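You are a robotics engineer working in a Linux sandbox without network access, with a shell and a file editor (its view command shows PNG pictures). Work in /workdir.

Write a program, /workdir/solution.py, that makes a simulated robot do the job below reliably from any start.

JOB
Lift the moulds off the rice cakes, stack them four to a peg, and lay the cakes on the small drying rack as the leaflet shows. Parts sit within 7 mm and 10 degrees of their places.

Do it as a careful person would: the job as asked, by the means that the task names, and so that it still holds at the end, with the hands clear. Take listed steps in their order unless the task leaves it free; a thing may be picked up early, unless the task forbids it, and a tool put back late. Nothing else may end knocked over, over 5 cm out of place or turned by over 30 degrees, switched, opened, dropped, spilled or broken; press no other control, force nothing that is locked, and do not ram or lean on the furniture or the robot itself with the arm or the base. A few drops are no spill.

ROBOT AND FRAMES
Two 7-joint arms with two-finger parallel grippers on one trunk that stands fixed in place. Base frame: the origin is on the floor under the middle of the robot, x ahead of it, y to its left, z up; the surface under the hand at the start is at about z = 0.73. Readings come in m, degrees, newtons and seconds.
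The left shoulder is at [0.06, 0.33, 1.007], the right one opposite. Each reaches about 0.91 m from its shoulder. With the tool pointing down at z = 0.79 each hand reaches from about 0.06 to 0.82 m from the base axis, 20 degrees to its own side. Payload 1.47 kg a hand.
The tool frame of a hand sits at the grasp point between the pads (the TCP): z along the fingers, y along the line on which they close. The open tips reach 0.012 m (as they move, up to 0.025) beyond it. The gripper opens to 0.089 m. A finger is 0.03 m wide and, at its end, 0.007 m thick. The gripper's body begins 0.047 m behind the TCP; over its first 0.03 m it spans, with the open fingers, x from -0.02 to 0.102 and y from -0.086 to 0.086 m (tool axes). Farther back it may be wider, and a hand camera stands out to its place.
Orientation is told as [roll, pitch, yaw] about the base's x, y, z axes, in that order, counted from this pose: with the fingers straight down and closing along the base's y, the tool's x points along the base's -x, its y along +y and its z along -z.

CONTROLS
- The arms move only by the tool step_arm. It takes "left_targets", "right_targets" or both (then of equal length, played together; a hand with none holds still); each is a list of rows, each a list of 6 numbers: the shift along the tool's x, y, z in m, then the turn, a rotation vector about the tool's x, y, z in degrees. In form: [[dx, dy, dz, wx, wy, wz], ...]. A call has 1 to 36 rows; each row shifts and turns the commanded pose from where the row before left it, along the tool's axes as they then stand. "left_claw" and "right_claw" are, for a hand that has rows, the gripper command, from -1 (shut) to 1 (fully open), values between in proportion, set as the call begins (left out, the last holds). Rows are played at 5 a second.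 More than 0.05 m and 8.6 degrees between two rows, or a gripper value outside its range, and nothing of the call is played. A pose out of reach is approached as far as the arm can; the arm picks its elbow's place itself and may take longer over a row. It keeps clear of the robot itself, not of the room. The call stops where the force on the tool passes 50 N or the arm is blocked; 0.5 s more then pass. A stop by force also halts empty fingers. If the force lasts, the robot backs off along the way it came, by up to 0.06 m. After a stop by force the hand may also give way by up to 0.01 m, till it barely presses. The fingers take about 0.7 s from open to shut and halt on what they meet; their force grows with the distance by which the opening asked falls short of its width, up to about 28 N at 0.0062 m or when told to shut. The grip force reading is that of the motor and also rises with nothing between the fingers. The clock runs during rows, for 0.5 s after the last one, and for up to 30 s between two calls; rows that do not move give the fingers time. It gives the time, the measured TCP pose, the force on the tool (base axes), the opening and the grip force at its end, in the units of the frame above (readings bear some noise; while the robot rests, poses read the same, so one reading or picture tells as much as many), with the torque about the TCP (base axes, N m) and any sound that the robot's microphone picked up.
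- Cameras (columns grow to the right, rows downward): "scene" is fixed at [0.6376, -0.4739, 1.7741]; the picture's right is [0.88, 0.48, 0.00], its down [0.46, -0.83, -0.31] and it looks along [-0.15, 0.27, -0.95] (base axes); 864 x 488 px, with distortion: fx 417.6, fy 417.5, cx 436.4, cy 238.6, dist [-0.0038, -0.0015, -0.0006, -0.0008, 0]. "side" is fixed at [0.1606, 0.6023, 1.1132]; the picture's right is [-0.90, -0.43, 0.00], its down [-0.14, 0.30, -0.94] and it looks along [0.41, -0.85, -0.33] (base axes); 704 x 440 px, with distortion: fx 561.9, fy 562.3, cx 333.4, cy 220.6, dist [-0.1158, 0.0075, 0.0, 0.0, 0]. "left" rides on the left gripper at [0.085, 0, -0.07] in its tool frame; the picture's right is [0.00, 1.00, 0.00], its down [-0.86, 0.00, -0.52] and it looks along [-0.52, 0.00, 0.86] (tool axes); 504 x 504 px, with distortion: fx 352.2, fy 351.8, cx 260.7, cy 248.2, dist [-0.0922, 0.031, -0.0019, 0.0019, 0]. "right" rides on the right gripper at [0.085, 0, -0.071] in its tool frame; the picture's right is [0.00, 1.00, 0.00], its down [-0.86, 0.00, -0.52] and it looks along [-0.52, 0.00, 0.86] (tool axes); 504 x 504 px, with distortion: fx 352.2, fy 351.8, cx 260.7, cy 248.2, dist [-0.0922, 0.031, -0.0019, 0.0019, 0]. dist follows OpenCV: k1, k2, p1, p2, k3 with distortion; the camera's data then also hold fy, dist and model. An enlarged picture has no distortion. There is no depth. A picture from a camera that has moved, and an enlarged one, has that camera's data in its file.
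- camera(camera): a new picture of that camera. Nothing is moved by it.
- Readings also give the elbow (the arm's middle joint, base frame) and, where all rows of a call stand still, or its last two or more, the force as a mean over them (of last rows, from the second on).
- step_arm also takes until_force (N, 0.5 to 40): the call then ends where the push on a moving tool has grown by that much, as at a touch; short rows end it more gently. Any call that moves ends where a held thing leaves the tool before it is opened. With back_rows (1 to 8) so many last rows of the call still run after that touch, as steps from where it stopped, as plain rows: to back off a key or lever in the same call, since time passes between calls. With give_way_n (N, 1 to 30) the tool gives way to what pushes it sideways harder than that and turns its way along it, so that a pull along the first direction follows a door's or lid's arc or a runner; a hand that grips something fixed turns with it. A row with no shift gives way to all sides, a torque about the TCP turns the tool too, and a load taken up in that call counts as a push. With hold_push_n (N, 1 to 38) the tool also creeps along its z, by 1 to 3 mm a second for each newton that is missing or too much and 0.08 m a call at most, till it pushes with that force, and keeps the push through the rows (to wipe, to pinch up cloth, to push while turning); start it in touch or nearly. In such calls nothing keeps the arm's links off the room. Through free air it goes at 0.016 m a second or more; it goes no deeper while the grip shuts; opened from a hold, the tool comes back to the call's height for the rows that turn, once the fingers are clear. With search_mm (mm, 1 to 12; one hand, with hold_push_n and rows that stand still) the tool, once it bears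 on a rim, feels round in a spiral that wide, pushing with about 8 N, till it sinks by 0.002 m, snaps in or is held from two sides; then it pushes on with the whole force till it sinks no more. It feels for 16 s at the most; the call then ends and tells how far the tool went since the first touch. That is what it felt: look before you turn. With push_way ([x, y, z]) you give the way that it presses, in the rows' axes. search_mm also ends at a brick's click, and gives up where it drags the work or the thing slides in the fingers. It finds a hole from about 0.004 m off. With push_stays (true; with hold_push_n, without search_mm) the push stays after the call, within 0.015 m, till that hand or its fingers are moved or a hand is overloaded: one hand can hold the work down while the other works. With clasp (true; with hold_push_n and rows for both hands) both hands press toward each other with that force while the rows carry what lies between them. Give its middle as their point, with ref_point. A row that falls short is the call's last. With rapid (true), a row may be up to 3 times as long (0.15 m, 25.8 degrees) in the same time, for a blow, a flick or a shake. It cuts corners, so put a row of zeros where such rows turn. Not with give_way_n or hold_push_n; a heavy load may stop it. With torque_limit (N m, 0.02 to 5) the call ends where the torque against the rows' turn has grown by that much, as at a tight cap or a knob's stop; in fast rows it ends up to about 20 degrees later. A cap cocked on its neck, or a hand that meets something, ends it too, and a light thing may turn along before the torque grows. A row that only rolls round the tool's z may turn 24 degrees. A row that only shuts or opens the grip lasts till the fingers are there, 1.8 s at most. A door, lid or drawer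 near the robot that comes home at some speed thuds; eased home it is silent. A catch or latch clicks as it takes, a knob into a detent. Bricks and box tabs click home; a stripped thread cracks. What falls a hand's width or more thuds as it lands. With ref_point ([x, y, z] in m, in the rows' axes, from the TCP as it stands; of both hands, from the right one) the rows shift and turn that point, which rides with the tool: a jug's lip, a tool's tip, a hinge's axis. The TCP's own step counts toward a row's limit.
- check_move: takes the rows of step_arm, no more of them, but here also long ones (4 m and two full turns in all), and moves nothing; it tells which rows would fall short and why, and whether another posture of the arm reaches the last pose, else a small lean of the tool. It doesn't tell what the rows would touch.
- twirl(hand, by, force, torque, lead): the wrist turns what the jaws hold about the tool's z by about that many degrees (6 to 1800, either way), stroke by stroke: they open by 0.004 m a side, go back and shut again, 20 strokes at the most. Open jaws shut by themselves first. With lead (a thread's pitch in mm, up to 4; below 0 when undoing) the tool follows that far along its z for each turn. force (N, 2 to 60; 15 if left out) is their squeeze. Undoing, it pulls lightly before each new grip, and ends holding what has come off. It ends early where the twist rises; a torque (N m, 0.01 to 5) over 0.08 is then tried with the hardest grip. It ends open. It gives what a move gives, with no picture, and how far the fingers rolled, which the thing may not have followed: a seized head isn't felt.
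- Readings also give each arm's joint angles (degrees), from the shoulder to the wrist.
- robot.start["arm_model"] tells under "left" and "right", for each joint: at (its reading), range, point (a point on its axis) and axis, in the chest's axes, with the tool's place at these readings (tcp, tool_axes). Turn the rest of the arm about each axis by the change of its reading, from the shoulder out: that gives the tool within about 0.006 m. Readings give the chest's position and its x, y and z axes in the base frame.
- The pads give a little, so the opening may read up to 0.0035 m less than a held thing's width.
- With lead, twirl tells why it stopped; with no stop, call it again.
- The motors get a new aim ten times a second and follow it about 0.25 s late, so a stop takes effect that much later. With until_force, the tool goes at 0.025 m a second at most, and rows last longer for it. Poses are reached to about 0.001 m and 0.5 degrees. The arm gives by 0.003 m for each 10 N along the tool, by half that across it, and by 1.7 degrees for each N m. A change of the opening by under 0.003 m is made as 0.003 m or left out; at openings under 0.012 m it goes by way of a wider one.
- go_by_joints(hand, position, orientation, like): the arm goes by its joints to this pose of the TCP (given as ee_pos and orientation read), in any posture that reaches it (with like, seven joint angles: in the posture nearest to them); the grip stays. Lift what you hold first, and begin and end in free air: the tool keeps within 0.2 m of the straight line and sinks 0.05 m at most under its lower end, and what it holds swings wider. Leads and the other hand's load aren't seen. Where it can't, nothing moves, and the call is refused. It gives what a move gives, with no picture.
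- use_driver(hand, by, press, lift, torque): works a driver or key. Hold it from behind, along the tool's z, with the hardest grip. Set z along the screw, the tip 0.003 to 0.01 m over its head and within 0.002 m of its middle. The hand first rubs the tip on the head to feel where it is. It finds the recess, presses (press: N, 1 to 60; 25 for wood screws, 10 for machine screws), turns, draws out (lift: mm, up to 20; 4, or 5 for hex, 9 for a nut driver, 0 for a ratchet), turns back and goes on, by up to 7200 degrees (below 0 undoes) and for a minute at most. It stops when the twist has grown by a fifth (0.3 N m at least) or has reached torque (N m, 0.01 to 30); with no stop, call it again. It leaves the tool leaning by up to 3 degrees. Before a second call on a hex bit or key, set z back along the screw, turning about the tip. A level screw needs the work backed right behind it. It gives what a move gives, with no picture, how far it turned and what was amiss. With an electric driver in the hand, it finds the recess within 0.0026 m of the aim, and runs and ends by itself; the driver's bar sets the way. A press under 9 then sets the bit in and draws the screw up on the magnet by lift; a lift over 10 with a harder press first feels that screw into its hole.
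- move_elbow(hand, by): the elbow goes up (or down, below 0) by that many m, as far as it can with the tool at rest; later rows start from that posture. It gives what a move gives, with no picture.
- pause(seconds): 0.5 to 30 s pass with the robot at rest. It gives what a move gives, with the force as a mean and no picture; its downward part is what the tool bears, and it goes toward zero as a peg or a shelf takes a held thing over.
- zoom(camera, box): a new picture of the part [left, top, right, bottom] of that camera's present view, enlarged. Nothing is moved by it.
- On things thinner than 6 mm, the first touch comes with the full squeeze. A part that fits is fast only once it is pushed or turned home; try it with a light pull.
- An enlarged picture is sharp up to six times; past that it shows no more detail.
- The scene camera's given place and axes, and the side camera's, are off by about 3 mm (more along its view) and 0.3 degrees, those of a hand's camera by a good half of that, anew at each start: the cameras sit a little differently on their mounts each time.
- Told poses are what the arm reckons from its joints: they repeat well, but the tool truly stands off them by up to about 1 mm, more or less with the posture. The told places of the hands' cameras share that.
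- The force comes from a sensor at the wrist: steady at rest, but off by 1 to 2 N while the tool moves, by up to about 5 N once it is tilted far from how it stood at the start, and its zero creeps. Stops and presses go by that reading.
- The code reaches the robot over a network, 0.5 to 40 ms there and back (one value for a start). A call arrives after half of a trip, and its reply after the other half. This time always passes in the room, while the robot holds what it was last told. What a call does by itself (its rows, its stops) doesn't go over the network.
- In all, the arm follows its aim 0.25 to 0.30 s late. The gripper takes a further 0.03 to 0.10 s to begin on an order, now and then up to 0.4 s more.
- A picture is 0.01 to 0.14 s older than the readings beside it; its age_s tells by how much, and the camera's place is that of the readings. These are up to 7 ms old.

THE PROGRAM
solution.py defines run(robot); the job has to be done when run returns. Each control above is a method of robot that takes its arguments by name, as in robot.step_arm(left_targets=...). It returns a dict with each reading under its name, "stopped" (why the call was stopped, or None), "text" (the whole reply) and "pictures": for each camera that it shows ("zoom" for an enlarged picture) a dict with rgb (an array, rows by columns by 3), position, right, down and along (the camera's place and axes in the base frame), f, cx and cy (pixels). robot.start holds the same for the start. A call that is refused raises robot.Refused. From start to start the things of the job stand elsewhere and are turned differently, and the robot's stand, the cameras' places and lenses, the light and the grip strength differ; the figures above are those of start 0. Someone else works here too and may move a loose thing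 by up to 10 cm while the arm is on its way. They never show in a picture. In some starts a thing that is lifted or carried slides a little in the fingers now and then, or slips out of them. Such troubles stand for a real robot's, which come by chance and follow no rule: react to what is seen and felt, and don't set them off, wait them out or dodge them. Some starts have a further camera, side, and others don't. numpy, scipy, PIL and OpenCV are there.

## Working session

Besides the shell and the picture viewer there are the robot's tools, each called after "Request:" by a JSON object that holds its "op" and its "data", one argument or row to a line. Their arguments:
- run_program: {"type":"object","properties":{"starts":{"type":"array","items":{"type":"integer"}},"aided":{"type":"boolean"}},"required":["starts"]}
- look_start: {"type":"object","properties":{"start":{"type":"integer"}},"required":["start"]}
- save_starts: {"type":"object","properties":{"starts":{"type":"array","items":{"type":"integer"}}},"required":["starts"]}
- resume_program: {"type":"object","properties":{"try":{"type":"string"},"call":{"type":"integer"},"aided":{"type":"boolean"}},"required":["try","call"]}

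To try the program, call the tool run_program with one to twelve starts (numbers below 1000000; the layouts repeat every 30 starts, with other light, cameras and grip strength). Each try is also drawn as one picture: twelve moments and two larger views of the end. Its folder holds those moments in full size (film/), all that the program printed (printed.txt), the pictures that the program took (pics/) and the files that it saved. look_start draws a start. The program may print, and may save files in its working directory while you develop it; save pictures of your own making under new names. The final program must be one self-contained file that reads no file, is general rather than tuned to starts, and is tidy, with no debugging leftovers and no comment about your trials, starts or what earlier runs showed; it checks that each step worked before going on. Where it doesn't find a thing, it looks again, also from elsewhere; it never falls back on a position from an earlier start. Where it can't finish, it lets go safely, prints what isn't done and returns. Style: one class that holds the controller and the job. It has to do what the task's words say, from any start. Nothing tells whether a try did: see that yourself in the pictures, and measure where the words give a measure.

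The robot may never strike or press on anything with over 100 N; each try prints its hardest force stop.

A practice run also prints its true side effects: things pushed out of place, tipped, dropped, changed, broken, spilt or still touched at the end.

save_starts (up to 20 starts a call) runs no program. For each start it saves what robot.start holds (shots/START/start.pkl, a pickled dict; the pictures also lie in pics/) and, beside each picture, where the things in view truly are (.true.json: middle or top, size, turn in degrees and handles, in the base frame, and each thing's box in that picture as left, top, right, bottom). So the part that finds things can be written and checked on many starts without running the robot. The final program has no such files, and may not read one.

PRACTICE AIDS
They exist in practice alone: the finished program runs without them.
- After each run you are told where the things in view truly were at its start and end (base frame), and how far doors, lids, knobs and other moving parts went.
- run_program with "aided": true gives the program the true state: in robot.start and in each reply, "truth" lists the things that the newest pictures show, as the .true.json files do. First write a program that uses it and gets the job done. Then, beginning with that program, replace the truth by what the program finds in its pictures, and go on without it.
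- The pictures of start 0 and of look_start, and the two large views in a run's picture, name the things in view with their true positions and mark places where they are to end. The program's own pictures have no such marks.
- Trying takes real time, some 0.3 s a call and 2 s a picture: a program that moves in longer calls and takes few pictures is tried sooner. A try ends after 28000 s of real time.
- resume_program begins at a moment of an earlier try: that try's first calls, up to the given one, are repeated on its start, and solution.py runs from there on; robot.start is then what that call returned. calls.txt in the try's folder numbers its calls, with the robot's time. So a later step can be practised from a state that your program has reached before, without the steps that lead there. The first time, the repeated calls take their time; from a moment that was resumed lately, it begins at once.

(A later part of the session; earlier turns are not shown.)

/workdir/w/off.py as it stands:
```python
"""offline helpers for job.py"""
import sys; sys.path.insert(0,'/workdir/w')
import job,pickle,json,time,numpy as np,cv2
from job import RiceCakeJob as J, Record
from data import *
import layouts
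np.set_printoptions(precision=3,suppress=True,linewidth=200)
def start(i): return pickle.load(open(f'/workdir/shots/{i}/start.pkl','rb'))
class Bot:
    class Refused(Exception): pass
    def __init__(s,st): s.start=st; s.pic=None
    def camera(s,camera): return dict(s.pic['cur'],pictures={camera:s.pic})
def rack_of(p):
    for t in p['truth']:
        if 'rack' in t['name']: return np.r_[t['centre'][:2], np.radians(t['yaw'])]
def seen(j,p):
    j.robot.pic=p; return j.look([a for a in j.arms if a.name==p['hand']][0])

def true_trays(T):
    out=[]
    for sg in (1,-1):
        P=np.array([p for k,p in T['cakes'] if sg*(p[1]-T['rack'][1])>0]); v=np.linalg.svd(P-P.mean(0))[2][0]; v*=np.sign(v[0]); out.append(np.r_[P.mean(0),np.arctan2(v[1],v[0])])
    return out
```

```bash
cd /workdir; sed -n 850,1260p w/job.py
```

```text
                             base + self.CAKE.height)
        seen = self.sample(view, view.free, top) > 0.99
        if seen.mean() < 0.3:
            return None
        light, warm, purple = (self.sample(view, image, top)[seen] for image in (view.light, view.warm, view.purple))
        shaded = light <= max(np.percentile(light, 15), 5.25)
        warm, purple = np.median(warm[shaded]), np.median(purple[shaded])
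        if purple > 0.13:
            return "black" if purple - warm > 0.18 * (np.median(light) - 2.7) else "pink"
        return "white" if purple > -0.15 and -0.25 < warm < 0.25 else None

    def sight_radius(self, view):
        return 1.1 * (view.position[2] - self.TABLE)

    def blobs(self, view, tint, radii):
        """Places where a tint is stronger between the first two radii than between the last two."""
        step = 0.002
        places = view.position[:2] + self.grid(np.full(2, self.sight_radius(view) + 0.04), step)
        points = self.at_height(places, self.BLOB_HEIGHT)
        seen = self.sample(view, view.free, points)
        values = self.sample(view, tint, points) * seen
        distance = np.linalg.norm(self.grid((0.04, 0.04), step), axis=-1)
        means, usable = [], self.apart(places, view.position) < self.sight_radius(view)
        for inner, outer in zip(radii, radii[1:]):
            band = ((distance >= inner) & (distance < outer)).astype(np.float32)
            share = cv2.filter2D(seen, -1, band / band.sum())
            means.append(cv2.filter2D(values, -1, band / band.sum()) / (share + 1e-3))
            usable &= share > 0.5
        score = (means[0] - means[1]) * usable
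        return places[(score > 0.15) & (score == cv2.dilate(score, np.ones((17, 17))))]

    def new_part(self, view, kind, place, base, slope, quality, fallen):
        """A part counts as askew if it is not on the lowest ground under it."""
        askew = base > self.support(place + 0.02 * self.CIRCLE).min() + 0.006
        doubt = (view.position[2] - self.TABLE + self.apart(place, view.position)) / quality
        return Record(kind=kind, shape=self.shape(kind), place=place, base=base, slope=slope * askew,
                      askew=askew, fallen=fallen, doubt=doubt)

    def fit_part(self, view, name, tint, guess):
        """Fit an outline to a blob. Only a part that has gone missing can have fallen on others."""
        kind = "mould" if name == "mould" else self.cake_kind(view, guess, self.support(guess))
        if (name, kind) not in self.TINTED:
            return None
        shape, known = self.shape(kind), self.twin(Record(kind=kind, place=guess), self.parts)
        fallen = known.fallen if known else self.sought(kind)
        base, slope = self.support(guess), np.zeros(2)
        if kind != "mould":
            cakes = [part for part in self.parts if part.kind != "mould" and fallen]
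            base, slope = self.rest(guess, [cake for cake in cakes if not known or cake.base < known.base - 0.003])
        elif fallen and ((part := self.fit_fallen_mould(view, tint, guess)) or (known and known.askew)):
            return part

        def score(places):
            steps, seen = self.outline_steps(view, tint, shape, places, base)
            return (np.clip(steps, -0.3, 1) * seen).sum(-1) / (seen.sum(-1) + 5)

        upward = self.sight_ways(view, self.at_height(guess, self.BLOB_HEIGHT))[2, :2]
        place = self.best_fit(score, guess + (base - self.support(guess)) * upward, (0.003, 0.003), 4)
        steps, seen = self.outline_steps(view, tint, shape, place[None], base)
        if seen.mean() < 0.6:
            return None
        least_quartile, least_mean = self.CONTRASTS[name]
        if np.percentile(steps[seen], 25) < least_quartile or steps[seen].mean() < least_mean:
            return None
        return self.new_part(view, kind, place, base, slope, seen.mean() ** 2, fallen)

    def fit_fallen_mould(self, view, tint, guess):
        """Fit a mould that may lie at any height and slope, but not in the surface under it."""
        start, half = self.at_height(guess, self.BLOB_HEIGHT), self.MOULD.height / 2
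        ways = self.sight_ways(view, start)
        wall = (self.MOULD.radius - self.MOULD_WALL / 2) * self.CIRCLE[::3]

        def strength(tries, gap):
            middles, axes = start + tries[:, :3] @ ways, self.sloped_axes(tries[:, 3:])
            foot = middles[:, None] - half * axes[:, 2:] + wall @ axes[:, :2]
            sunk = np.clip(self.TABLE + self.support(foot) - foot[..., 2], 0, 0.01).mean(-1)
            return self.mould_edges(view, middles, axes, gap, tint) - 100 * sunk

        best, fit = max((self.fit_edges(strength, (0, 0, 0, *slope), (0.003, 0.003, 0.006, 0.15, 0.15))
                         for slope in ((0, 0), *0.5 * self.CIRCLE[::10])), key=lambda fit: fit[1])
        middle, slope = start + best[:3] @ ways, best[3:]
        if fit < 1.4 or self.sample(view, tint, middle + wall @ self.sloped_axes(slope)[:2]).mean() < 0.55:
            return None
        part = self.new_part(view, "mould", middle[:2], middle[2] - half - self.TABLE, slope, fit / 3, fallen=True)
        lift = part.base - self.support(part.place)
        if lift < 0 or not part.askew:
            part.place, part.base = part.place - lift * ways[2, :2], part.base - lift
        return part

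    def parts_in(self, view):
        found = []
        for name, tint in self.tints(view).items():
            for guess in self.blobs(view, tint, self.shape(name).bands):
                part = self.fit_part(view, name, tint, guess)
                if part and not self.twin(part, found):
                    found.append(part)
        return found

    def twin(self, part, others):
        return next((other for other in others
                     if other.kind == part.kind and self.apart(other.place, part.place) < 0.02), None)

    def in_plain_sight(self, view, part):
        points = self.outline(view, part.place[None], np.array([0.012, 0.031]), part.base, part.base + 0.015)
        return (self.apart(part.place, view.position) < self.sight_radius(view) - 0.02
                and self.sample(view, view.free, points).mean() > 0.8)

    def update_parts(self, view):
        """Take in the parts that a view shows, and forget those that it shows to be gone."""
        for peg in self.to_base(self.rack, self.PEGS):
            self.hide_post(view, peg, self.MOULD.radius + 0.002, self.RACK_TOP, self.PEG_TOP)
        found = self.parts_in(view)
        gone = [part for part in self.parts if self.in_plain_sight(view, part) and not self.twin(part, found)]
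        for new in found:
            old = self.twin(new, self.parts)
            if old is None:
                self.parts.append(new)
            elif new.doubt < 1.15 * old.doubt or self.apart(new.place, old.place) > 0.008:
                vars(old).update(vars(new))
        for part in sorted(gone, key=lambda part: -part.base):
            if not self.covered(part):
                self.forget([part])

    def forget(self, parts):
        self.parts = [part for part in self.parts if not any(part is other for other in parts)]

    def mould_edges(self, view, middles, axes, gap, tint=None):
        """How well moulds, given by their middles and axes, fit the picture's edges and the outline of a tint."""
        middles, spokes = middles[:, None], self.CIRCLE @ axes[..., :2, :]
        up = axes[..., 2:, :] * self.MOULD.height / 2
        outer, inner = self.MOULD.radius, self.MOULD.radius - self.MOULD_WALL
        facing = ((view.position - middles - outer * spokes) * spokes).sum(-1, keepdims=True) > 0
        strength = sum(self.edge_strength(view, middles + end + radius * spokes, gap * spokes)
                       for radius, end in ((outer, up), (inner, up), (np.where(facing, outer, inner), -up)))
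        for radius, side in () if tint is None else ((outer, 1), (inner, -1)):
            border = middles + side * np.where(facing, -up, up) + radius * spokes
            across = side * (gap + 0.0005) * spokes
            step = self.sample(view, tint, border - across) - self.sample(view, tint, border + across)
            strength += (step * self.sample(view, view.free, border)).mean(-1)
        return strength

    def measure_held_mould(self, view):
        """Find where the mould sits between the fingers, and the tool's tilt that levels it."""
        def strength(tries, gap):
            axes = self.tool_axes(0, tries[:, 3]) @ view.tool.T
            return self.mould_edges(view, view.tcp + tries[:, :3] @ view.tool.T, axes, gap)

        held = self.held
        expected = np.r_[held.offset, held.tilt]
        best, _ = max((self.fit_edges(strength, expected + (0, 0, 0, turn), (0.003, 0.001, 0.003, 6))
                       for turn in (0, -16, 16, -32, 32)), key=lambda fit: fit[1])
        # A freshly taken mould usually sits as it was gripped, so the typical difference is the camera's error.
        if held.fresh:
            held.arm.fit_errors.append(np.clip(best - expected, -self.FIT_ERROR, self.FIT_ERROR))
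        held.offset, held.tilt, held.fresh = best[:3], best[3], False
        self.hide_held(view)
        # Across the line of sight the peg is seen with the same error, which then cancels.
        error, sight = np.median(held.arm.fit_errors, 0), held.offset - self.CAMERA
        held.offset, held.tilt = held.offset - sight * (error[:3] @ sight) / (sight @ sight), held.tilt - error[3]

    def still_held(self, view):
        """Tell by the grip's force, and for a soft cake by its colour and grain too."""
        force = self.read(self.held.arm, "grasp_force")
        if self.held.kind == "mould":
            return force > 3 and self.read(self.held.arm, "grip_width") > self.MOULD.tight + 0.0015
        middle = view.tcp + view.tool @ self.held.offset
        place, base = middle[:2], middle[2] - self.TABLE - self.CAKE.height / 2
        top = self.at_height(place + self.grid((0.013, 0.013), 0.001), base + self.CAKE.height)
        grain = np.median(self.sample(view, np.abs(view.light - self.blur(view.light, 5)), top))
        return force > 1.0 or (grain > 0.025 and self.cake_kind(view, place, base) == self.held.kind)

    # ------------------------------------------------------------------ moving a part

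    def approach(self, route):
        """Come down on a part in stages, looking at each; tell whether the fingers are around it."""
        arm, part, pose = route.arm, route.part, route.pose
        self.travel(arm, self.raised(pose), part.shape.wide)
        part.doubt = np.inf
        for lift, step in ((self.CLOSE_LOOK, 0.012), (0.0, 0.004)):
            self.update_parts(self.look(arm))
            pose = self.tool_poses(self.middle(part, part.shape), route.offset, *pose[3:])
            gone = not any(other is part for other in self.loose_parts(part.kind))
            awkward = part.askew and (route.slot or abs(arm.axes[:2, 1] @ part.slope) > 0.25)
            if (gone or awkward or self.apart(pose, arm.pose) > 0.015
                    or self.clearance(pose, part.shape.wide, part) < -0.001):
                return False
            if self.descend(arm, self.raised(pose, lift), self.CAKE.guard, step) > 0.004:
                return False
        return True

    def descend(self, arm, pose, guard, step):
        """Go straight down to a pose, allowing for the arm's sag and stopping at a touch; return the height left."""
        aim = pose + np.r_[arm.pose[:3] - self.measured(arm)[0], 0, 0]
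        self.move(arm, np.r_[aim[:2], arm.pose[2], aim[3:]], aim, guard=guard, step=step)
        return self.measured(arm)[0][2] - pose[2]

    def pick(self, route):
        """Take a part and lift it; tell whether it has come along."""
        arm, part = route.arm, route.part
        if not self.approach(route):
            return False
        self.set_jaws(arm, part.shape.tight)
        self.forget(self.in_the_way(part.place, part.shape) if part.askew else [part])
        self.held = Record(arm=arm, kind=part.kind, shape=part.shape, offset=route.offset, tilt=route.pose[4],
                           fresh=True)
        self.rise(arm)
        return self.check_load() is not None

    def put_pose(self, spot):
        """The best pose that holds the carried part level at a spot, if there is one."""
        held = self.held
        if abs(held.tilt) > 25 or self.blocked(spot, held.shape):
            return None
        poses, cost = self.stances(held.arm, spot, held.shape, held.shape.loose,
                                   np.array([held.tilt]), held.offset[None])
        cost = cost[0] + np.abs(poses[0, :, 3] - held.arm.pose[3]) / 60
        return poses[0, cost.argmin()] if np.isfinite(cost.min()) else None

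    def held_pose(self, spot, yaw):
        return self.tool_poses(self.middle(spot, self.held.shape), self.held.offset, yaw, self.held.tilt)

    def check_load(self):
        """Look at the carried part; return the view past it, or None if it has slipped out."""
        view = self.look(self.held.arm)
        if not self.still_held(view):
            self.held = None
            return None
        if self.held.kind == "mould":
            self.measure_held_mould(view)
        else:
            self.hide_held(view)
        return view

    def lower(self, pose, slack=0.012):
        """Lower the carried part by feel, and let go if it has arrived."""
        arm, shape = self.held.arm, self.held.shape
        if self.descend(arm, pose, shape.guard, 0.004) > slack:
            return False
        self.set_jaws(arm, shape.loose)
        self.held = None
        self.rise(arm)
        return True

    def deliver(self, slot):
        """Bring the carried part to its slot, following the rack if it has been moved."""
        arm, wary = self.held.arm, True
        for _ in range(8):
            pose = self.put_pose(self.spot(slot))
            if pose is None:
                return False
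            arrived = self.travel(arm, self.raised(pose))
            view = self.check_load()
            if view is None:
                return False
            if not arrived:
                continue
            if not self.track_rack(view) and wary:
                wary = not self.rack_stayed()
                continue
            spot = self.spot(slot)
            if slot.kind == "mould":
                spot.place = self.locate_peg(view, spot.place)
            self.update_parts(view)
            pose = self.held_pose(spot, pose[3])
            if self.put_pose(spot) is None or abs(pose[4] - arm.pose[4]) > 4:
                continue
            if slot.kind == "mould":
                pose[2] = max(pose[2] - 0.001, self.TABLE + self.PEG_TOP - self.PALM + 0.0015)
            else:
                self.descend(arm, self.raised(pose, self.CLOSE_LOOK), self.CAKE.guard, 0.012)
                view = self.check_load()
                if view is None:
                    return False
                if not self.track_rack(view) and wary:
                    wary = False
                    continue
            if self.lower(pose):
                return True
        return False

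    def spare_spots(self):
        """Free spots in the trays, and for a mould on the mat, those in reach of both arms first."""
        cells = self.grid((0.08, 0.04), 0.02).reshape(-1, 2)
        frames = self.trays + [self.mat_frame()] * (self.held.kind == "mould")
        places = [place for frame in frames for place in self.to_base(frame, cells)
                  if not self.in_the_way(place, Record(radius=0.045))]
        places.sort(key=lambda place: max(self.apart(place, arm.shoulder) for arm in self.arms))
        return [Record(place=place, base=self.support(place)) for place in places]

    def set_aside(self):
        """Put the carried part down on a free spot, or at worst on whatever is under it."""
        arm = self.held.arm
        self.held.tilt = np.clip(self.held.tilt, -16, 16)
        for _ in range(4):
            spot, pose = next(((spot, pose) for spot in self.spare_spots()
                               if (pose := self.put_pose(spot)) is not None), (None, None))
            if spot is None:
                break
            arrived = self.travel(arm, self.raised(pose))
            view = self.check_load()
            if view is None:
                return
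            self.held.tilt = pose[4]
            self.update_parts(view)
            if arrived and not self.blocked(spot, self.held.shape) and self.lower(pose, 0.025):
                break
        if self.held:
            self.lower(self.held_pose(Record(place=arm.pose[:2], base=0.0), arm.pose[3]), np.inf)
        self.update_parts(self.look(arm))

    def transfer(self, route):
        """Move one part and see where it has ended."""
        if not self.pick(route):
            self.failed_picks.append(route.pose)
            self.survey(route.part.place)
        elif route.slot and self.deliver(route.slot):
            if route.slot.kind == "mould":
                self.stacks[route.slot.peg] += 1
                self.count_moulds(route.slot.peg)
            elif self.track_rack(view := self.look(route.arm)):
                self.update_parts(view)
            else:
                self.survey_rack()
        elif self.held:
            self.set_aside()

    # ------------------------------------------------------------------ the job

    def search(self, kind):
        """Look around, farther and farther, until every part of a kind is accounted for."""
        hand = next((arm for arm in self.arms if arm.name == self.active), self.arms[1]).pose[:2]
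        middles = sorted((frame[:2] for frame in (self.rack, *self.trays)), key=lambda place: self.apart(place, hand))
        steps = [(self.scan, hand)] + [(self.survey, place) for place in middles]
        steps += [(self.count_moulds, peg) for peg in range(len(self.PEGS)) if kind == "mould"]
        steps += [(self.scan, place + way)
                  for way in ((-0.17, 0), (0.15, 0), (0, 0.17), (0, -0.1)) for place in middles]
        for step, target in steps:
            if self.missing(kind):
                step(target)

    def inspect(self):
        """Measure everything on the rack afresh."""
        self.survey_rack()
        for peg in range(len(self.PEGS)):
            self.count_moulds(peg)
        for part in self.parts:
            part.doubt = np.inf
        for side in (-0.07, 0.07):
            view = self.look_over(self.to_base(self.rack, self.MAT_MIDDLE + (side, 0)), 0.24)
            if view and self.track_rack(view):
                self.update_parts(view)

    def prepare(self):
        """Find the trays, the rack and the parts; failing that, try again with the arms moved aside."""
        cameras = [camera for camera in ("scene", "side") if camera in self.robot.start["pictures"]]
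        for places in ((), ((0.42, 0.50), (0.30, -0.50)), ((0.36, 0.25), (0.36, -0.25))):
            for arm, place in zip(self.arms, np.array(places)):
                self.move(arm, np.r_[self.at_height(place, 0.28), arm.pose[3], 0])
            for camera in cameras:
                if (self.find_layout(self.view(camera, self.robot.camera(camera=camera)["pictures"][camera]))
                        and all(self.survey_tray(*side) for side in enumerate(self.arms)) and self.survey_rack()):
                    return True
        return False

    def next_route(self):
        """The next transfer in the leaflet's order, after a search for parts that are missing."""
        for kind in self.KINDS:
            if self.sought(kind):
                self.search(kind)
                self.written_off[kind] = self.missing(kind)
            if self.open_slots(kind) and self.loose_parts(kind):
                if route := self.plan(kind) or self.plan_clearing(kind):
                    return route
        return None

    def work(self):
        """Do the job, inspect it, and mend what is wanting, less fussily in each round."""
        self.working = True
        for tolerance in self.TOLERANCES:
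            self.tolerance, self.written_off = tolerance, {}
            while self.transfers < self.MAX_TRANSFERS and (route := self.next_route()):
                self.transfers += 1
                self.transfer(route)
            self.inspect()
            if not any(map(self.open_slots, self.KINDS)):
                return

    def finish(self):
        if self.held:
            self.set_aside()
        for arm in self.arms:
            if arm.name == self.active:
                self.park(arm)

    def run(self):
        for stage in (lambda: self.prepare() and self.work(), self.finish):
            try:
                stage()
            except self.robot.Refused as refusal:
                print(f"The robot refused a call: {refusal}")
        undone = [f"{len(self.open_slots(kind))} {kind}" for kind in self.KINDS if self.open_slots(kind)]
        print("Not in place: " + ", ".join(undone) if undone else "All moulds are stacked and all cakes laid out.")


def run(robot):
    RiceCakeJob(robot).run()
```

```bash
cd /workdir; cat w/dbg.py; cat w/mk.sh w/sum.sh; ls; ls tries 2>/dev/null | tail -30
```

```text
# ===== debug harness =====
import time, pickle, copy, traceback
np.set_printoptions(precision=3, suppress=True, linewidth=220)
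LOG = open('log.txt', 'w', buffering=1)
def log(*a): print(*a, file=LOG)
class Debug(RiceCakeJob):
    n = 0; all_truth = {}
    def move(self, arm, *g, **k):
        ok = super().move(arm, *g, **k); r = self.reading; place, _ = self.measured(arm)
        extra = [(q, r[q]) for q in r if not q.startswith(('left_', 'right_', 'chest', 'stopped')) and 'allow' not in q and q not in ('text', 'clock', 'pictures', 'truth')]
        log(f"    mv {arm.name[0]} t={r['clock']} {g[-1]} {'ok' if ok else 'SHORT'} err{((place - g[-1][:3]) * 1000).round(1)} F{self.read(arm, 'wrist_force')} w{self.read(arm, 'grip_width')} g{self.read(arm, 'grasp_force')} J{np.round(self.read(arm, 'joint angles')).astype(int)}", k, r['stopped'] or '', extra or '')
        return ok
    def set_jaws(self, arm, o):
        super().set_jaws(arm, o); log(f"    jaws w{self.read(arm, 'grip_width')} g{self.read(arm, 'grasp_force')} F{self.read(arm, 'wrist_force')}")
    def look(self, arm):
        v = super().look(arm); self.n += 1; r = self.reading; p = dict(r['pictures'][arm.name]); rgb = p.pop('rgb')
        tag = traceback.extract_stack()[-2].name
        cv2.imwrite(f'{self.n:03d}_{tag}.jpg', rgb[..., ::-1], [cv2.IMWRITE_JPEG_QUALITY, 97, cv2.IMWRITE_JPEG_SAMPLING_FACTOR, cv2.IMWRITE_JPEG_SAMPLING_FACTOR_444])
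        state = {k: getattr(self, k) for k in ('trays', 'borders', 'parts', 'casts', 'stacks', 'rack', 'held', 'arms')}
        pickle.dump(dict(p, cur={k: x for k, x in r.items() if k not in ('pictures', 'arm_model')}, truth=r.get('truth'), hand=arm.name, tag=tag, state=state), open(f'{self.n:03d}_{tag}.pkl', 'wb'))
        note = ''
        if r.get('truth'):
            self.all_truth = {k: t for k, t in self.all_truth.items() if not any(self.apart(np.array(u['centre']), np.array(t['centre'])) < .02 for u in r['truth'])} | {(t['name'], tuple(t['centre'])): t for t in r['truth']}
            for t in r['truth']:
                c = np.array(t['centre'])
                if 'rack' in t['name']: self.true_rack = np.r_[c[:2], np.radians(t['yaw'])]
                elif np.linalg.norm(c - v.tcp) < 0.045 and self.held: note += f" true-in-hand {t['name'][:5]} {((c - v.tcp) @ v.tool * 1000).round(1)} tilt {t['tilt']}"
        log(f'  look {self.n} {tag} {arm.name}' + note)
        return v
    def match(self, image, pattern, frame, turns, step):
        f, q = super().match(image, pattern, frame, turns, step); self.lastfit = q
        if pattern is self.weave: log(f'    weave fit {q:.2f} shift {((f[:2] - frame[:2]) * 1000).round(1)} {np.degrees(f[2] - frame[2]):.1f}')
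        else: log(f'    outline {f} fit {q:.2f}')
        return f, q
    def update_parts(self, v):
        before = list(self.parts); super().update_parts(v)
        if self.weave is not None and not hasattr(self, 'saved'): self.saved = 1; np.save('weave.npy', self.weave)
        new = [p for p in self.parts if not any(p is q for q in before)]; gone = [p for p in before if not any(p is q for q in self.parts)]
        f = lambda L: ' '.join(f'{p.kind}{p.place}' + (f'ASKEW(b{p.base * 1000:.0f} s{p.slope.round(2)})' if p.askew else '') for p in L)
        odd = [p for p in before if p.askew]
        if odd: log('    askew', f(odd))
        if new or gone: log('    parts', '+ ' + f(new) if new else '', '- ' + f(gone) if gone else '')
    def find_layout(self, v):
        r = super().find_layout(v); log('  find_layout', r, self.rack, self.trays)
        if ZOOM and r and v.camera == 'scene':
            c = self.project(v, self.at_height(self.rack[:2] + (0.2, 0), 0.06))
            try: cv2.imwrite('leaf.png', self.robot.zoom(camera='scene', box=[int(c[0] - 70), max(int(c[1] - 55), 0), int(c[0] + 70), int(c[1] + 55)])['pictures']['zoom']['rgb'][..., ::-1])
            except Exception as e: log('zoom', e)
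        return r
    def still_held(self, v):
        r = super().still_held(v)
        if not r: log('LOST', self.held.kind)
        return r
    def measure_held_mould(self, v):
        was = np.r_[self.held.offset * 1000, self.held.tilt].round(1); super().measure_held_mould(v); log('    in hand', was, '->', np.r_[self.held.offset * 1000, self.held.tilt].round(1))
    drops = 0
    def deliver(self, slot):
        if not hasattr(self, 'rng'): self.rng = np.random.default_rng(int(self.robot.start['pictures']['scene']['rgb'].sum()))
        pose = self.put_pose(self.spot(slot)); arm = self.held.arm
        if pose is not None and self.drops < MAX_DROPS and self.rng.random() < DROP:
            self.drops += 1; share = float(np.clip(self.rng.uniform(-0.4, 1.3), 0, 1))
            self.move(arm, arm.pose + share * (self.raised(pose) - arm.pose)); log('DROP', self.held.kind, arm.pose, 'share %.2f' % share)
            self.set_jaws(arm, self.held.shape.loose); self.set_jaws(arm, self.held.shape.tight)
            self.check_load()
            if not self.held: return False
        r = super().deliver(slot); log('  deliver ->', r); return r
    def locate_peg(self, v, g):
        r = super().locate_peg(v, g); log('    peg top', ((r - g) * 1000).round(1), 'NOT FOUND' if r is g else ''); return r
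    def transfer(self, r):
        log(f'TRANSFER {r.part.kind} {r.part.place}{" ASKEW" * int(r.part.askew)} off {(r.offset * 1000).round(1)} {r.arm.name} cost {r.cost:.1f} pose {r.pose} slot {r.slot and r.slot.local} t={self.reading["clock"]}')
        true = [np.array(t['centre'][:2]) for t in self.all_truth.values() if r.part.kind[:4] in t['name'] and self.apart(np.array(t['centre']), r.part.place) < .015]
        was = r.part.place; super().transfer(r)
        if true: log('  PICK err planned', ((was - true[0]) * 1000).round(1), 'final', ((r.part.place - true[0]) * 1000).round(1))
        if r.slot and r.slot.kind != 'mould':
            s = self.spot(r.slot).place; near = [p for p in self.parts if self.apart(p.place, s) < 0.03]
            true = [(self.to_local(self.true_rack, np.array(t['centre'])) - r.slot.local, t['tilt']) for t in self.reading.get('truth') or [] if 'cake' in t['name'] and self.apart(np.array(t['centre']), s) < 0.03]
            log('  RESULT seen', [((self.to_local(self.rack, p.place) - r.slot.local) * 1000).round(1) for p in near], 'true', [((e * 1000).round(1), t) for e, t in true])
def wrap(name):
    def f(self, *a, **k):
        if name in ('search', 'inspect', 'set_aside', 'survey_rack', 'plan_clearing', 'survey'): log(name.upper(), a)
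        r = getattr(RiceCakeJob, name)(self, *a, **k); log(f'  {name} -> {(r * 1000).round(1) if name == "calibrate" else bool(r) if name == "plan_clearing" else r}', self.stacks if name == 'count_moulds' else ''); return r
    setattr(Debug, name, f)
for name in ('pick', 'count_moulds', 'search', 'inspect', 'set_aside', 'survey_rack', 'survey_tray', 'raise_elbow', 'calibrate', 'stack_in', 'plan_clearing', 'survey', 'approach'): wrap(name)
def run(robot):
    j = Debug(robot)
    try: j.run()
    except Exception: log(traceback.format_exc()); print(traceback.format_exc()[-600:])
    log('END', j.reading['clock'], [(s.kind[0], ((j.to_local(j.rack, p.place) - s.local) * 1000).round(1).tolist()) for s in j.slots if s.kind != 'mould' and (p := j.occupant(s))])
ZOOM = None
DROP, MAX_DROPS = 0.25, 5
cd /workdir; cat w/job.py w/dbg.py > solution.py
# usage: sum.sh run-number
cd /workdir
for d in runs/$1_start*; do echo "== $d $(grep -c TRANSFER $d/log.txt) transfers; $(grep END $d/log.txt | cut -c1-12) $(cat $d/printed.txt | tail -2 | cut -c1-150)"; grep -n "DROP\|LOST\|SEARCH\|SET_ASIDE\|PLAN_CLEARING\|SURVEY (\|-> False\|Traceback\|held thing\|blocked\|50 N" $d/log.txt | sed -e 's/mv \(.\) t=\([0-9.]*\).*\(held thing\|blocked\|50 N\).*/mv \1 \2 \3/' | cut -c1-90 | head -${2:-12}; done
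pics
runs
shots
solution.py
start0
w
```

```bash
cd /workdir; ls -la /tmp/a.png; ls runs | tail -20; ls runs/018_start15 | head -20; ls runs/018_start15/film
```

```text
-rw-r--r-- 1 agent agent 1538337 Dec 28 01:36 /tmp/a.png
015_start28
015_start29
016_start30
016_start31
016_start32
016_start36
017_start25
017_start26
017_start27
017_start28
017_start29
017_start3
018_start10
018_start12
018_start15
018_start18
018_start20
018_start23
018_start26
018_start7
001_look_over.jpg
001_look_over.pkl
002_look_over.jpg
002_look_over.pkl
003_look_over.jpg
003_look_over.pkl
004_look_over.jpg
004_look_over.pkl
005_look_over.jpg
005_look_over.pkl
006_look_over.jpg
006_look_over.pkl
007_look_over.jpg
007_look_over.pkl
008_approach.jpg
008_approach.pkl
009_approach.jpg
009_approach.pkl
010_check_load.jpg
010_check_load.pkl
00_0s.png
01_46s.png
02_76s.png
03_117s.png
04_189s.png
05_289s.png
06_358s.png
07_559s.png
08_764s.png
09_997s.png
10_1106s.png
11_1266s.png
```

View /tmp/a.png

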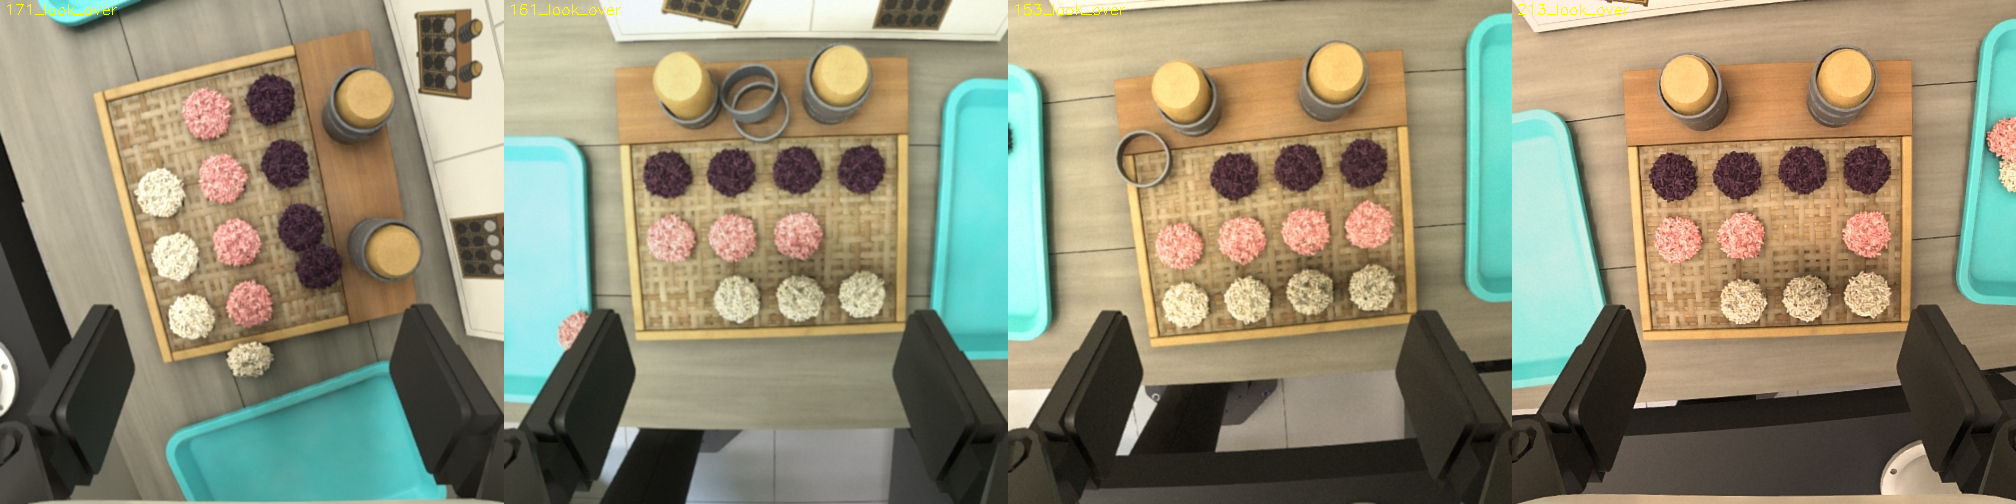

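```bash
cd /workdir; find runs -name 'leaf*.png' | wc -l; grep -n "DROP\|TRANSFER.*ASKEW\|askew\|ASKEW" runs/018_start15/log.txt | cut -c1-220 | head -60
```

```text
8
114:DROP mould [  0.594  -0.143   0.86  221.76    3.73 ] share 0.65
125:    parts + mould[ 0.569 -0.111]ASKEW(b21 s[-0.01  0.16]) 
131:    askew mould[ 0.569 -0.111]ASKEW(b21 s[-0.01  0.16])
134:    askew mould[ 0.569 -0.111]ASKEW(b21 s[-0.01  0.16])
145:DROP mould [  0.618   0.071   0.86  223.089   8.   ] share 0.00
156:    askew mould[ 0.569 -0.111]ASKEW(b21 s[-0.01  0.16])
163:    askew mould[ 0.569 -0.111]ASKEW(b21 s[-0.01  0.16])
166:    askew mould[ 0.569 -0.111]ASKEW(b21 s[-0.01  0.16])
181:    askew mould[ 0.568 -0.111]ASKEW(b21 s[-0.01  0.16])
191:    askew mould[ 0.569 -0.111]ASKEW(b21 s[-0.01  0.16])
197:    askew mould[ 0.569 -0.111]ASKEW(b21 s[-0.01  0.16])
200:    askew mould[ 0.569 -0.111]ASKEW(b21 s[-0.01  0.16])
215:    askew mould[ 0.569 -0.111]ASKEW(b21 s[-0.01  0.16])
225:    askew mould[ 0.569 -0.111]ASKEW(b21 s[-0.01  0.16])
230:    askew mould[ 0.569 -0.111]ASKEW(b21 s[-0.01  0.16])
233:    askew mould[ 0.569 -0.111]ASKEW(b21 s[-0.01  0.16])
248:    askew mould[ 0.569 -0.111]ASKEW(b21 s[-0.01  0.16])
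258:    askew mould[ 0.569 -0.111]ASKEW(b21 s[-0.01  0.16])
263:    askew mould[ 0.569 -0.111]ASKEW(b21 s[-0.01  0.16])
266:    askew mould[ 0.569 -0.111]ASKEW(b21 s[-0.01  0.16])
281:    askew mould[ 0.568 -0.111]ASKEW(b21 s[-0.01  0.16])
291:    askew mould[ 0.568 -0.11 ]ASKEW(b21 s[-0.01  0.16])
297:    askew mould[ 0.568 -0.11 ]ASKEW(b21 s[-0.01  0.16])
300:    askew mould[ 0.568 -0.11 ]ASKEW(b21 s[-0.01  0.16])
315:    askew mould[ 0.569 -0.111]ASKEW(b21 s[-0.01  0.16])
325:    askew mould[ 0.569 -0.111]ASKEW(b21 s[-0.01  0.16])
330:TRANSFER mould [ 0.569 -0.111] ASKEW off [ 0.   0.  16.7] right cost 0.4 pose [ 0.569 -0.111  0.775 98.28   0.   ] slot None t=355.6
333:    askew mould[ 0.569 -0.111]ASKEW(b21 s[-0.01  0.16])
334:    parts  - mould[ 0.569 -0.111]ASKEW(b21 s[-0.01  0.16])
343:    parts + mould[ 0.57  -0.109]ASKEW(b21 s[0.1  0.22]) 
349:TRANSFER mould [ 0.57  -0.109] ASKEW off [-0.4  0.  18.7] right cost 4.5 pose [ 0.57  -0.107  0.777 75.948  8.   ] slot None t=364.1
352:    askew mould[ 0.57  -0.109]ASKEW(b21 s[0.1  0.22])
353:    parts  - mould[ 0.57  -0.109]ASKEW(b21 s[0.1  0.22])
362:    parts + mould[ 0.57  -0.109]ASKEW(b20 s[0.1  0.23]) 
368:TRANSFER mould [ 0.57  -0.109] ASKEW off [-0.4  0.  18.7] right cost 21.1 pose [ 0.57  -0.107  0.776 75.953  8.   ] slot None t=394.2
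371:    askew mould[ 0.57  -0.109]ASKEW(b20 s[0.1  0.23])
372:    parts  - mould[ 0.57  -0.109]ASKEW(b20 s[0.1  0.23])
381:    parts + mould[ 0.57  -0.109]ASKEW(b20 s[0.09 0.23]) 
387:TRANSFER mould [ 0.57  -0.109] ASKEW off [ 0.   0.  16.7] right cost 29.2 pose [ 0.57  -0.109  0.775 98.427  0.   ] slot None t=432.6
390:    askew mould[ 0.57  -0.109]ASKEW(b20 s[0.09 0.23])
391:    parts  - mould[ 0.57  -0.109]ASKEW(b20 s[0.09 0.23])
400:    parts + mould[ 0.57  -0.109]ASKEW(b20 s[0.1  0.23]) 
406:TRANSFER mould [ 0.57  -0.109] ASKEW off [ 0.   0.  16.7] right cost 32.8 pose [  0.57   -0.109   0.775 120.938   0.   ] slot None t=467.3
409:    askew mould[ 0.57  -0.109]ASKEW(b20 s[0.1  0.23])
410:    parts  - mould[ 0.57  -0.109]ASKEW(b20 s[0.1  0.23])
419:    parts + mould[ 0.57  -0.109]ASKEW(b21 s[0.1  0.23]) 
428:    askew mould[ 0.57  -0.109]ASKEW(b21 s[0.1  0.23])
431:    askew mould[ 0.57  -0.109]ASKEW(b21 s[0.1  0.23])
441:DROP black [  0.547  -0.275   0.86  156.38    0.   ] share 1.00
455:    askew mould[ 0.57  -0.109]ASKEW(b21 s[0.1  0.23])
456:    parts + black[ 0.548 -0.275] - mould[ 0.57  -0.109]ASKEW(b21 s[0.1  0.23])
491:    parts + mould[ 0.569 -0.111]ASKEW(b24 s[0.06 0.2 ]) 
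498:    askew mould[ 0.569 -0.111]ASKEW(b24 s[0.06 0.2 ])
501:    askew mould[ 0.569 -0.111]ASKEW(b24 s[0.06 0.2 ])
513:    askew mould[ 0.568 -0.111]ASKEW(b24 s[0.06 0.2 ])
525:    askew mould[ 0.568 -0.111]ASKEW(b24 s[0.06 0.2 ])
536:    askew mould[ 0.568 -0.111]ASKEW(b24 s[0.06 0.2 ])
539:    askew mould[ 0.568 -0.111]ASKEW(b24 s[0.06 0.2 ])
551:    askew mould[ 0.568 -0.111]ASKEW(b24 s[0.06 0.2 ])
558:    askew mould[ 0.568 -0.111]ASKEW(b24 s[0.06 0.2 ])
```

```bash
cd /workdir; cat w/u23.py w/u24.py w/u32.py w/mm.py
```

```text
"""prototype: seeds + 5-DoF mould fit"""
from off import *
import glob
from multiprocessing import Pool
from scipy.spatial.transform import Rotation
np.set_printoptions(precision=1)
PICS=[(22,12),(22,25),(22,47),(25,17),(25,36),(25,41),(25,94),(26,37),(26,59),(26,104),(26,115),(27,22),(27,207),(27,212),(28,17),(28,37),(28,80),(28,102),(29,12),(29,22),(29,44),(29,66),(29,98),(26,60)]
def load(i,n,run='015'):
    d=f'/workdir/runs/{run}_start{i}'; f=glob.glob(f'{d}/{n:03d}_*.pkl')[0]; p=pickle.load(open(f,'rb')); p['rgb']=cv2.imread(f[:-3]+'jpg')[...,::-1].copy()
    j=J(Bot(start(i%30))); vars(j).update(p['state']); return j,p,seen(j,p)
def axes_of(lean): return Rotation.from_rotvec(np.c_[lean[:,1],-lean[:,0],0*lean[:,0]]).as_matrix().swapaxes(1,2)
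def fit(j,v,g):
    c=j.at_height(g,.02); ray=c-v.position; ways=np.vstack([np.eye(3)[:2],ray/ray[2]])
    f=lambda P,gap:j.mould_edges(v,c+P[:,:3]@ways,axes_of(P[:,3:]),gap)
    best=max((j.fit_edges(f,(0,0,0,*l),(.003,.003,.006,.15,.15)) for l in [(0,0),*(.45*j.CIRCLE[::10])]),key=lambda r:r[1])
    return c+best[0][:3]@ways,best[0][3:],best[1]
def one(a):
    j,p,v=load(*a); T=j.tints(v)['mould']; im=p['rgb'][...,::-1].copy(); txt=''
    for peg in j.to_base(j.rack,j.PEGS): j.hide_post(v,peg,.0315,.018,.092)
    for g in j.blobs(v,T,j.MOULD.bands):
        q=j.project(v,j.at_height(g,.02)).astype(int)
        if j.fit_part(v,'mould',T,g): cv2.circle(im,tuple(q),4,(0,255,0),-1); continue
        t=time.time(); m,l,s=fit(j,v,g); t=time.time()-t; A=axes_of(l[None])[0]
        rim=m+A[2]*.0075+.028*j.CIRCLE@A[:2]; tint=j.sample(v,T,rim)
        for r in j.project(v,rim): cv2.circle(im,tuple(np.round(r).astype(int)),1,(0,0,255),-1)
        cv2.putText(im,f'{s:.1f} {tint.mean():.1f}',tuple(q-[25,0]),0,.5,(0,255,255),2)
        tr=[x for x in p['truth'] if 'mould' in x['name'] and j.apart(np.array(x['centre']),m)<.03]
        txt+=f"{a} s{s:.2f} tint {tint.mean():.2f} z{(m[2]-.73)*1000:.0f} lean {np.degrees(np.linalg.norm(l)):.0f} "+(f"err {(m-tr[0]['centre'])*1000} true tilt {tr[0]['tilt']}" if tr else '')+f' {t:.1f}s\n'
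    return im[:400,52:452],txt
if __name__=='__main__':
    R=Pool(2).map(one,PICS); print(''.join(r[1] for r in R)); I=[r[0] for r in R]
    cv2.imwrite('/tmp/a.png',np.vstack([np.hstack(I[k:k+5]+[I[0]*0]*(5-len(I[k:k+5]))) for k in range(0,25,5)]))
"""update_parts on pictures of dropped parts"""
from u23 import *
def upgrade(j):
    for q in j.parts:
        q.shape=j.shape(q.kind)
        for k,x in dict(slope=np.zeros(2),askew=False,fallen=False).items(): vars(q).setdefault(k,x)
    if j.held: j.held.shape=j.shape(j.held.kind)
    j.working=True
def one(a):
    j,p,v=load(*a); upgrade(j); before=list(j.parts); t=time.time(); ms=[k for k in j.KINDS if j.sought(k)]; j.update_parts(v); txt=f'{a} sought {ms} {time.time()-t:.0f}s\n'
    for q in j.parts:
        if q.askew or not any(q is b for b in before):
            m=j.middle(q,q.shape); tr=[x for x in p['truth'] if q.kind in x['name'] and j.apart(np.array(x['centre']),m)<.03]
            txt+=f"    {q.kind} {q.place*1000} base {q.base*1000:.0f} lean {np.degrees(np.linalg.norm(q.slope)):.0f} askew {q.askew} "+(f"err {(m-tr[0]['centre'])*1000} true tilt {tr[0]['tilt']}" if tr else '')+'\n'
    for b in before:
        if not any(q is b for q in j.parts): txt+=f'    gone {b.kind} {b.place*1000}\n'
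    return txt
if __name__=='__main__': print(''.join(Pool(2).map(one,PICS)))
from u24 import *
from u30 import L
class V(J):
    def new_part(s,*a,**k): s.q=a[5]*3; return super().new_part(*a,**k)
def diag(a):
    run,i,n=a; j,p,v=load(i,n,run); j.__class__=V; upgrade(j); T=j.tints(v)['mould']; R=[]
    for peg in j.to_base(j.rack,j.PEGS): j.hide_post(v,peg,.0315,.018,.092)
    for g in j.blobs(v,T,j.MOULD.bands):
        r=j.fit_fallen_mould(v,T,g); q=np.clip(j.project(v,j.at_height(g,.02)).astype(int),0,503); im=p['rgb'][...,::-1].copy(); t1=t2=''
        if r:
            A=j.sloped_axes(r.slope); m=j.middle(r,j.MOULD)
            for x in j.project(v,m+A[2]*.0075+.028*j.CIRCLE[::2]@A[:2]): cv2.circle(im,tuple(np.round(x).astype(int)),1,(0,0,255),-1)
            t1=f"f{j.q:.1f} b{r.base*1000:.0f} l{np.degrees(np.linalg.norm(r.slope)):.0f} {'A'*int(r.askew)}"
            tr=[x for x in p['truth'] if 'mould' in x['name'] and j.apart(np.array(x['centre']),m)<.03]
            if tr: t2=f"e{j.apart(m,np.array(tr[0]['centre']))*1000:.0f} z{(m[2]-tr[0]['centre'][2])*1000:.0f} l{min(tr[0]['tilt'],180-tr[0]['tilt'])}"
        im=cv2.resize(np.pad(im,((60,60),(60,60),(0,0)))[q[1]:q[1]+120,q[0]:q[0]+120],(128,128)); im=np.vstack([im,np.zeros((30,128,3),np.uint8)])
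        cv2.putText(im,t1,(0,140),0,.42,(0,255,255)); cv2.putText(im,t2,(0,154),0,.42,(255,255,255)); R.append((j.q if r else 0,im))
    return R
if __name__=='__main__':
    R=sum(Pool(2).map(diag,L,1),[]); R.sort(key=lambda r:-r[0]); I=[r[1] for r in R if r[0]]; print(len(I)); I+=[I[0]*0]*(-len(I)%15)
    S=[cv2.resize(r[1][:128],(64,64)) for r in R if not r[0]]; S+=[S[0]*0]*(-len(S)%30)
    cv2.imwrite('/tmp/a.png',np.vstack([np.hstack(I[k:k+15]) for k in range(0,len(I),15)]+[np.hstack(S[k:k+30]) for k in range(0,len(S),30)]))
import sys,cv2,numpy as np
# usage: mm.py out cols scale files...
out,cols,sc=sys.argv[1],int(sys.argv[2]),float(sys.argv[3])
ims=[]
for f in sys.argv[4:]:
    m=cv2.imread(f); m=cv2.resize(m,None,fx=sc,fy=sc,interpolation=cv2.INTER_AREA if sc<1 else cv2.INTER_CUBIC); cv2.putText(m,f.split('/')[-1][:-4],(4,14),0,.5,(0,255,255),1); ims.append(m)
H=max(m.shape[0] for m in ims);W=max(m.shape[1] for m in ims)
o=np.zeros((H*((len(ims)+cols-1)//cols),W*cols,3),np.uint8)
for k,m in enumerate(ims): o[k//cols*H:k//cols*H+m.shape[0],k%cols*W:k%cols*W+m.shape[1]]=m
cv2.imwrite(out,o)
```

```bash
cd /workdir; sed -n 328,425p runs/018_start15/log.txt | grep -v "^    mv\|weave\|outline" | cut -c1-160; find runs -name 'leaf*.png'
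```

```text
PLAN_CLEARING ('mould',)
  plan_clearing -> True 
TRANSFER mould [ 0.569 -0.111] ASKEW off [ 0.   0.  16.7] right cost 0.4 pose [ 0.569 -0.111  0.775 98.28   0.   ] slot None t=355.6
  look 53 approach right
    askew mould[ 0.569 -0.111]ASKEW(b21 s[-0.01  0.16])
    parts  - mould[ 0.569 -0.111]ASKEW(b21 s[-0.01  0.16])
  approach -> False 
  pick -> False 
SURVEY (array([ 0.569, -0.111]),)
SURVEY_RACK ()
  look 54 look_over right
    parts + mould[ 0.57  -0.109]ASKEW(b21 s[0.1  0.22]) 
  survey_rack -> True 
  survey -> None 
  PICK err planned [-0.3  3. ] final [-0.3  3. ]
PLAN_CLEARING ('mould',)
  plan_clearing -> True 
TRANSFER mould [ 0.57  -0.109] ASKEW off [-0.4  0.  18.7] right cost 4.5 pose [ 0.57  -0.107  0.777 75.948  8.   ] slot None t=364.1
  look 55 approach right
    askew mould[ 0.57  -0.109]ASKEW(b21 s[0.1  0.22])
    parts  - mould[ 0.57  -0.109]ASKEW(b21 s[0.1  0.22])
  approach -> False 
  pick -> False 
SURVEY (array([ 0.57 , -0.109]),)
SURVEY_RACK ()
  look 56 look_over right
    parts + mould[ 0.57  -0.109]ASKEW(b20 s[0.1  0.23]) 
  survey_rack -> True 
  survey -> None 
  PICK err planned [0.7 5.3] final [0.7 5.3]
PLAN_CLEARING ('mould',)
  plan_clearing -> True 
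TRANSFER mould [ 0.57  -0.109] ASKEW off [-0.4  0.  18.7] right cost 21.1 pose [ 0.57  -0.107  0.776 75.953  8.   ] slot None t=394.2
  look 57 approach right
    askew mould[ 0.57  -0.109]ASKEW(b20 s[0.1  0.23])
    parts  - mould[ 0.57  -0.109]ASKEW(b20 s[0.1  0.23])
  approach -> False 
  pick -> False 
SURVEY (array([ 0.57 , -0.109]),)
SURVEY_RACK ()
  look 58 look_over right
    parts + mould[ 0.57  -0.109]ASKEW(b20 s[0.09 0.23]) 
  survey_rack -> True 
  survey -> None 
  PICK err planned [0.9 5.4] final [0.9 5.4]
PLAN_CLEARING ('mould',)
  plan_clearing -> True 
TRANSFER mould [ 0.57  -0.109] ASKEW off [ 0.   0.  16.7] right cost 29.2 pose [ 0.57  -0.109  0.775 98.427  0.   ] slot None t=432.6
  look 59 approach right
    askew mould[ 0.57  -0.109]ASKEW(b20 s[0.09 0.23])
    parts  - mould[ 0.57  -0.109]ASKEW(b20 s[0.09 0.23])
  approach -> False 
  pick -> False 
SURVEY (array([ 0.57 , -0.109]),)
SURVEY_RACK ()
  look 60 look_over right
    parts + mould[ 0.57  -0.109]ASKEW(b20 s[0.1  0.23]) 
  survey_rack -> True 
  survey -> None 
  PICK err planned [0.9 5.1] final [0.9 5.1]
PLAN_CLEARING ('mould',)
  plan_clearing -> True 
TRANSFER mould [ 0.57  -0.109] ASKEW off [ 0.   0.  16.7] right cost 32.8 pose [  0.57   -0.109   0.775 120.938   0.   ] slot None t=467.3
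  look 61 approach right
    askew mould[ 0.57  -0.109]ASKEW(b20 s[0.1  0.23])
    parts  - mould[ 0.57  -0.109]ASKEW(b20 s[0.1  0.23])
  approach -> False 
  pick -> False 
SURVEY (array([ 0.57 , -0.109]),)
SURVEY_RACK ()
  look 62 look_over right
    parts + mould[ 0.57  -0.109]ASKEW(b21 s[0.1  0.23]) 
  survey_rack -> True 
  survey -> None 
  PICK err planned [0.6 5.1] final [0.6 5.1]
PLAN_CLEARING ('mould',)
  plan_clearing -> False 
TRANSFER black [0.617 0.07 ] off [ 0.   0.  16.1] right cost 0.9 pose [  0.617   0.07    0.758 125.652   0.   ] slot [0.035 0.035] t=495.6
runs/013_start12/leaf.png
runs/013_start15/leaf.png
runs/013_start16/leaf.png
runs/013_start14/leaf.png
runs/013_start10/leaf.png
runs/013_start9/leaf.png
runs/013_start13/leaf.png
runs/013_start11/leaf.png
```

```bash
cd /workdir; python w/mm.py /tmp/a.png 4 1 runs/018_start15/053*.jpg runs/018_start15/054*.jpg runs/018_start15/055*.jpg runs/018_start15/061*.jpg; python w/mm.py /tmp/b.png 4 0.6 runs/013_start*/leaf.png; cat w/off.py; cat w/data.py | head -40
```

```text
"""offline helpers for job.py"""
import sys; sys.path.insert(0,'/workdir/w')
import job,pickle,json,time,numpy as np,cv2
from job import RiceCakeJob as J, Record
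from data import *
import layouts
np.set_printoptions(precision=3,suppress=True,linewidth=200)
def start(i): return pickle.load(open(f'/workdir/shots/{i}/start.pkl','rb'))
class Bot:
    class Refused(Exception): pass
    def __init__(s,st): s.start=st; s.pic=None
    def camera(s,camera): return dict(s.pic['cur'],pictures={camera:s.pic})
def rack_of(p):
    for t in p['truth']:
        if 'rack' in t['name']: return np.r_[t['centre'][:2], np.radians(t['yaw'])]
def seen(j,p):
    j.robot.pic=p; return j.look([a for a in j.arms if a.name==p['hand']][0])

def true_trays(T):
    out=[]
    for sg in (1,-1):
        P=np.array([p for k,p in T['cakes'] if sg*(p[1]-T['rack'][1])>0]); v=np.linalg.svd(P-P.mean(0))[2][0]; v*=np.sign(v[0]); out.append(np.r_[P.mean(0),np.arctan2(v[1],v[0])])
    return out
import os,pickle,glob,json,cv2,numpy as np
def run_pics(folder,tags=None):
    for f in sorted(glob.glob(folder+'/*.pkl')):
        p=pickle.load(open(f,'rb'))
        if tags and p['tag'] not in tags: continue
        p['rgb']=cv2.imread(f[:-3]+('png' if os.path.exists(f[:-3]+'png') else 'jpg'))[...,::-1].copy(); p['file']=f; yield p
def start_pics(i):
    s=pickle.load(open(f'/workdir/shots/{i}/start.pkl','rb'))
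    for c,p in s['pictures'].items():
        yield dict(p,cur=s,hand=c,truth=json.load(open(f'/workdir/shots/{i}/pics/000_{c}.true.json'))['things'],tag='start',file=f'{i}_{c}')
```

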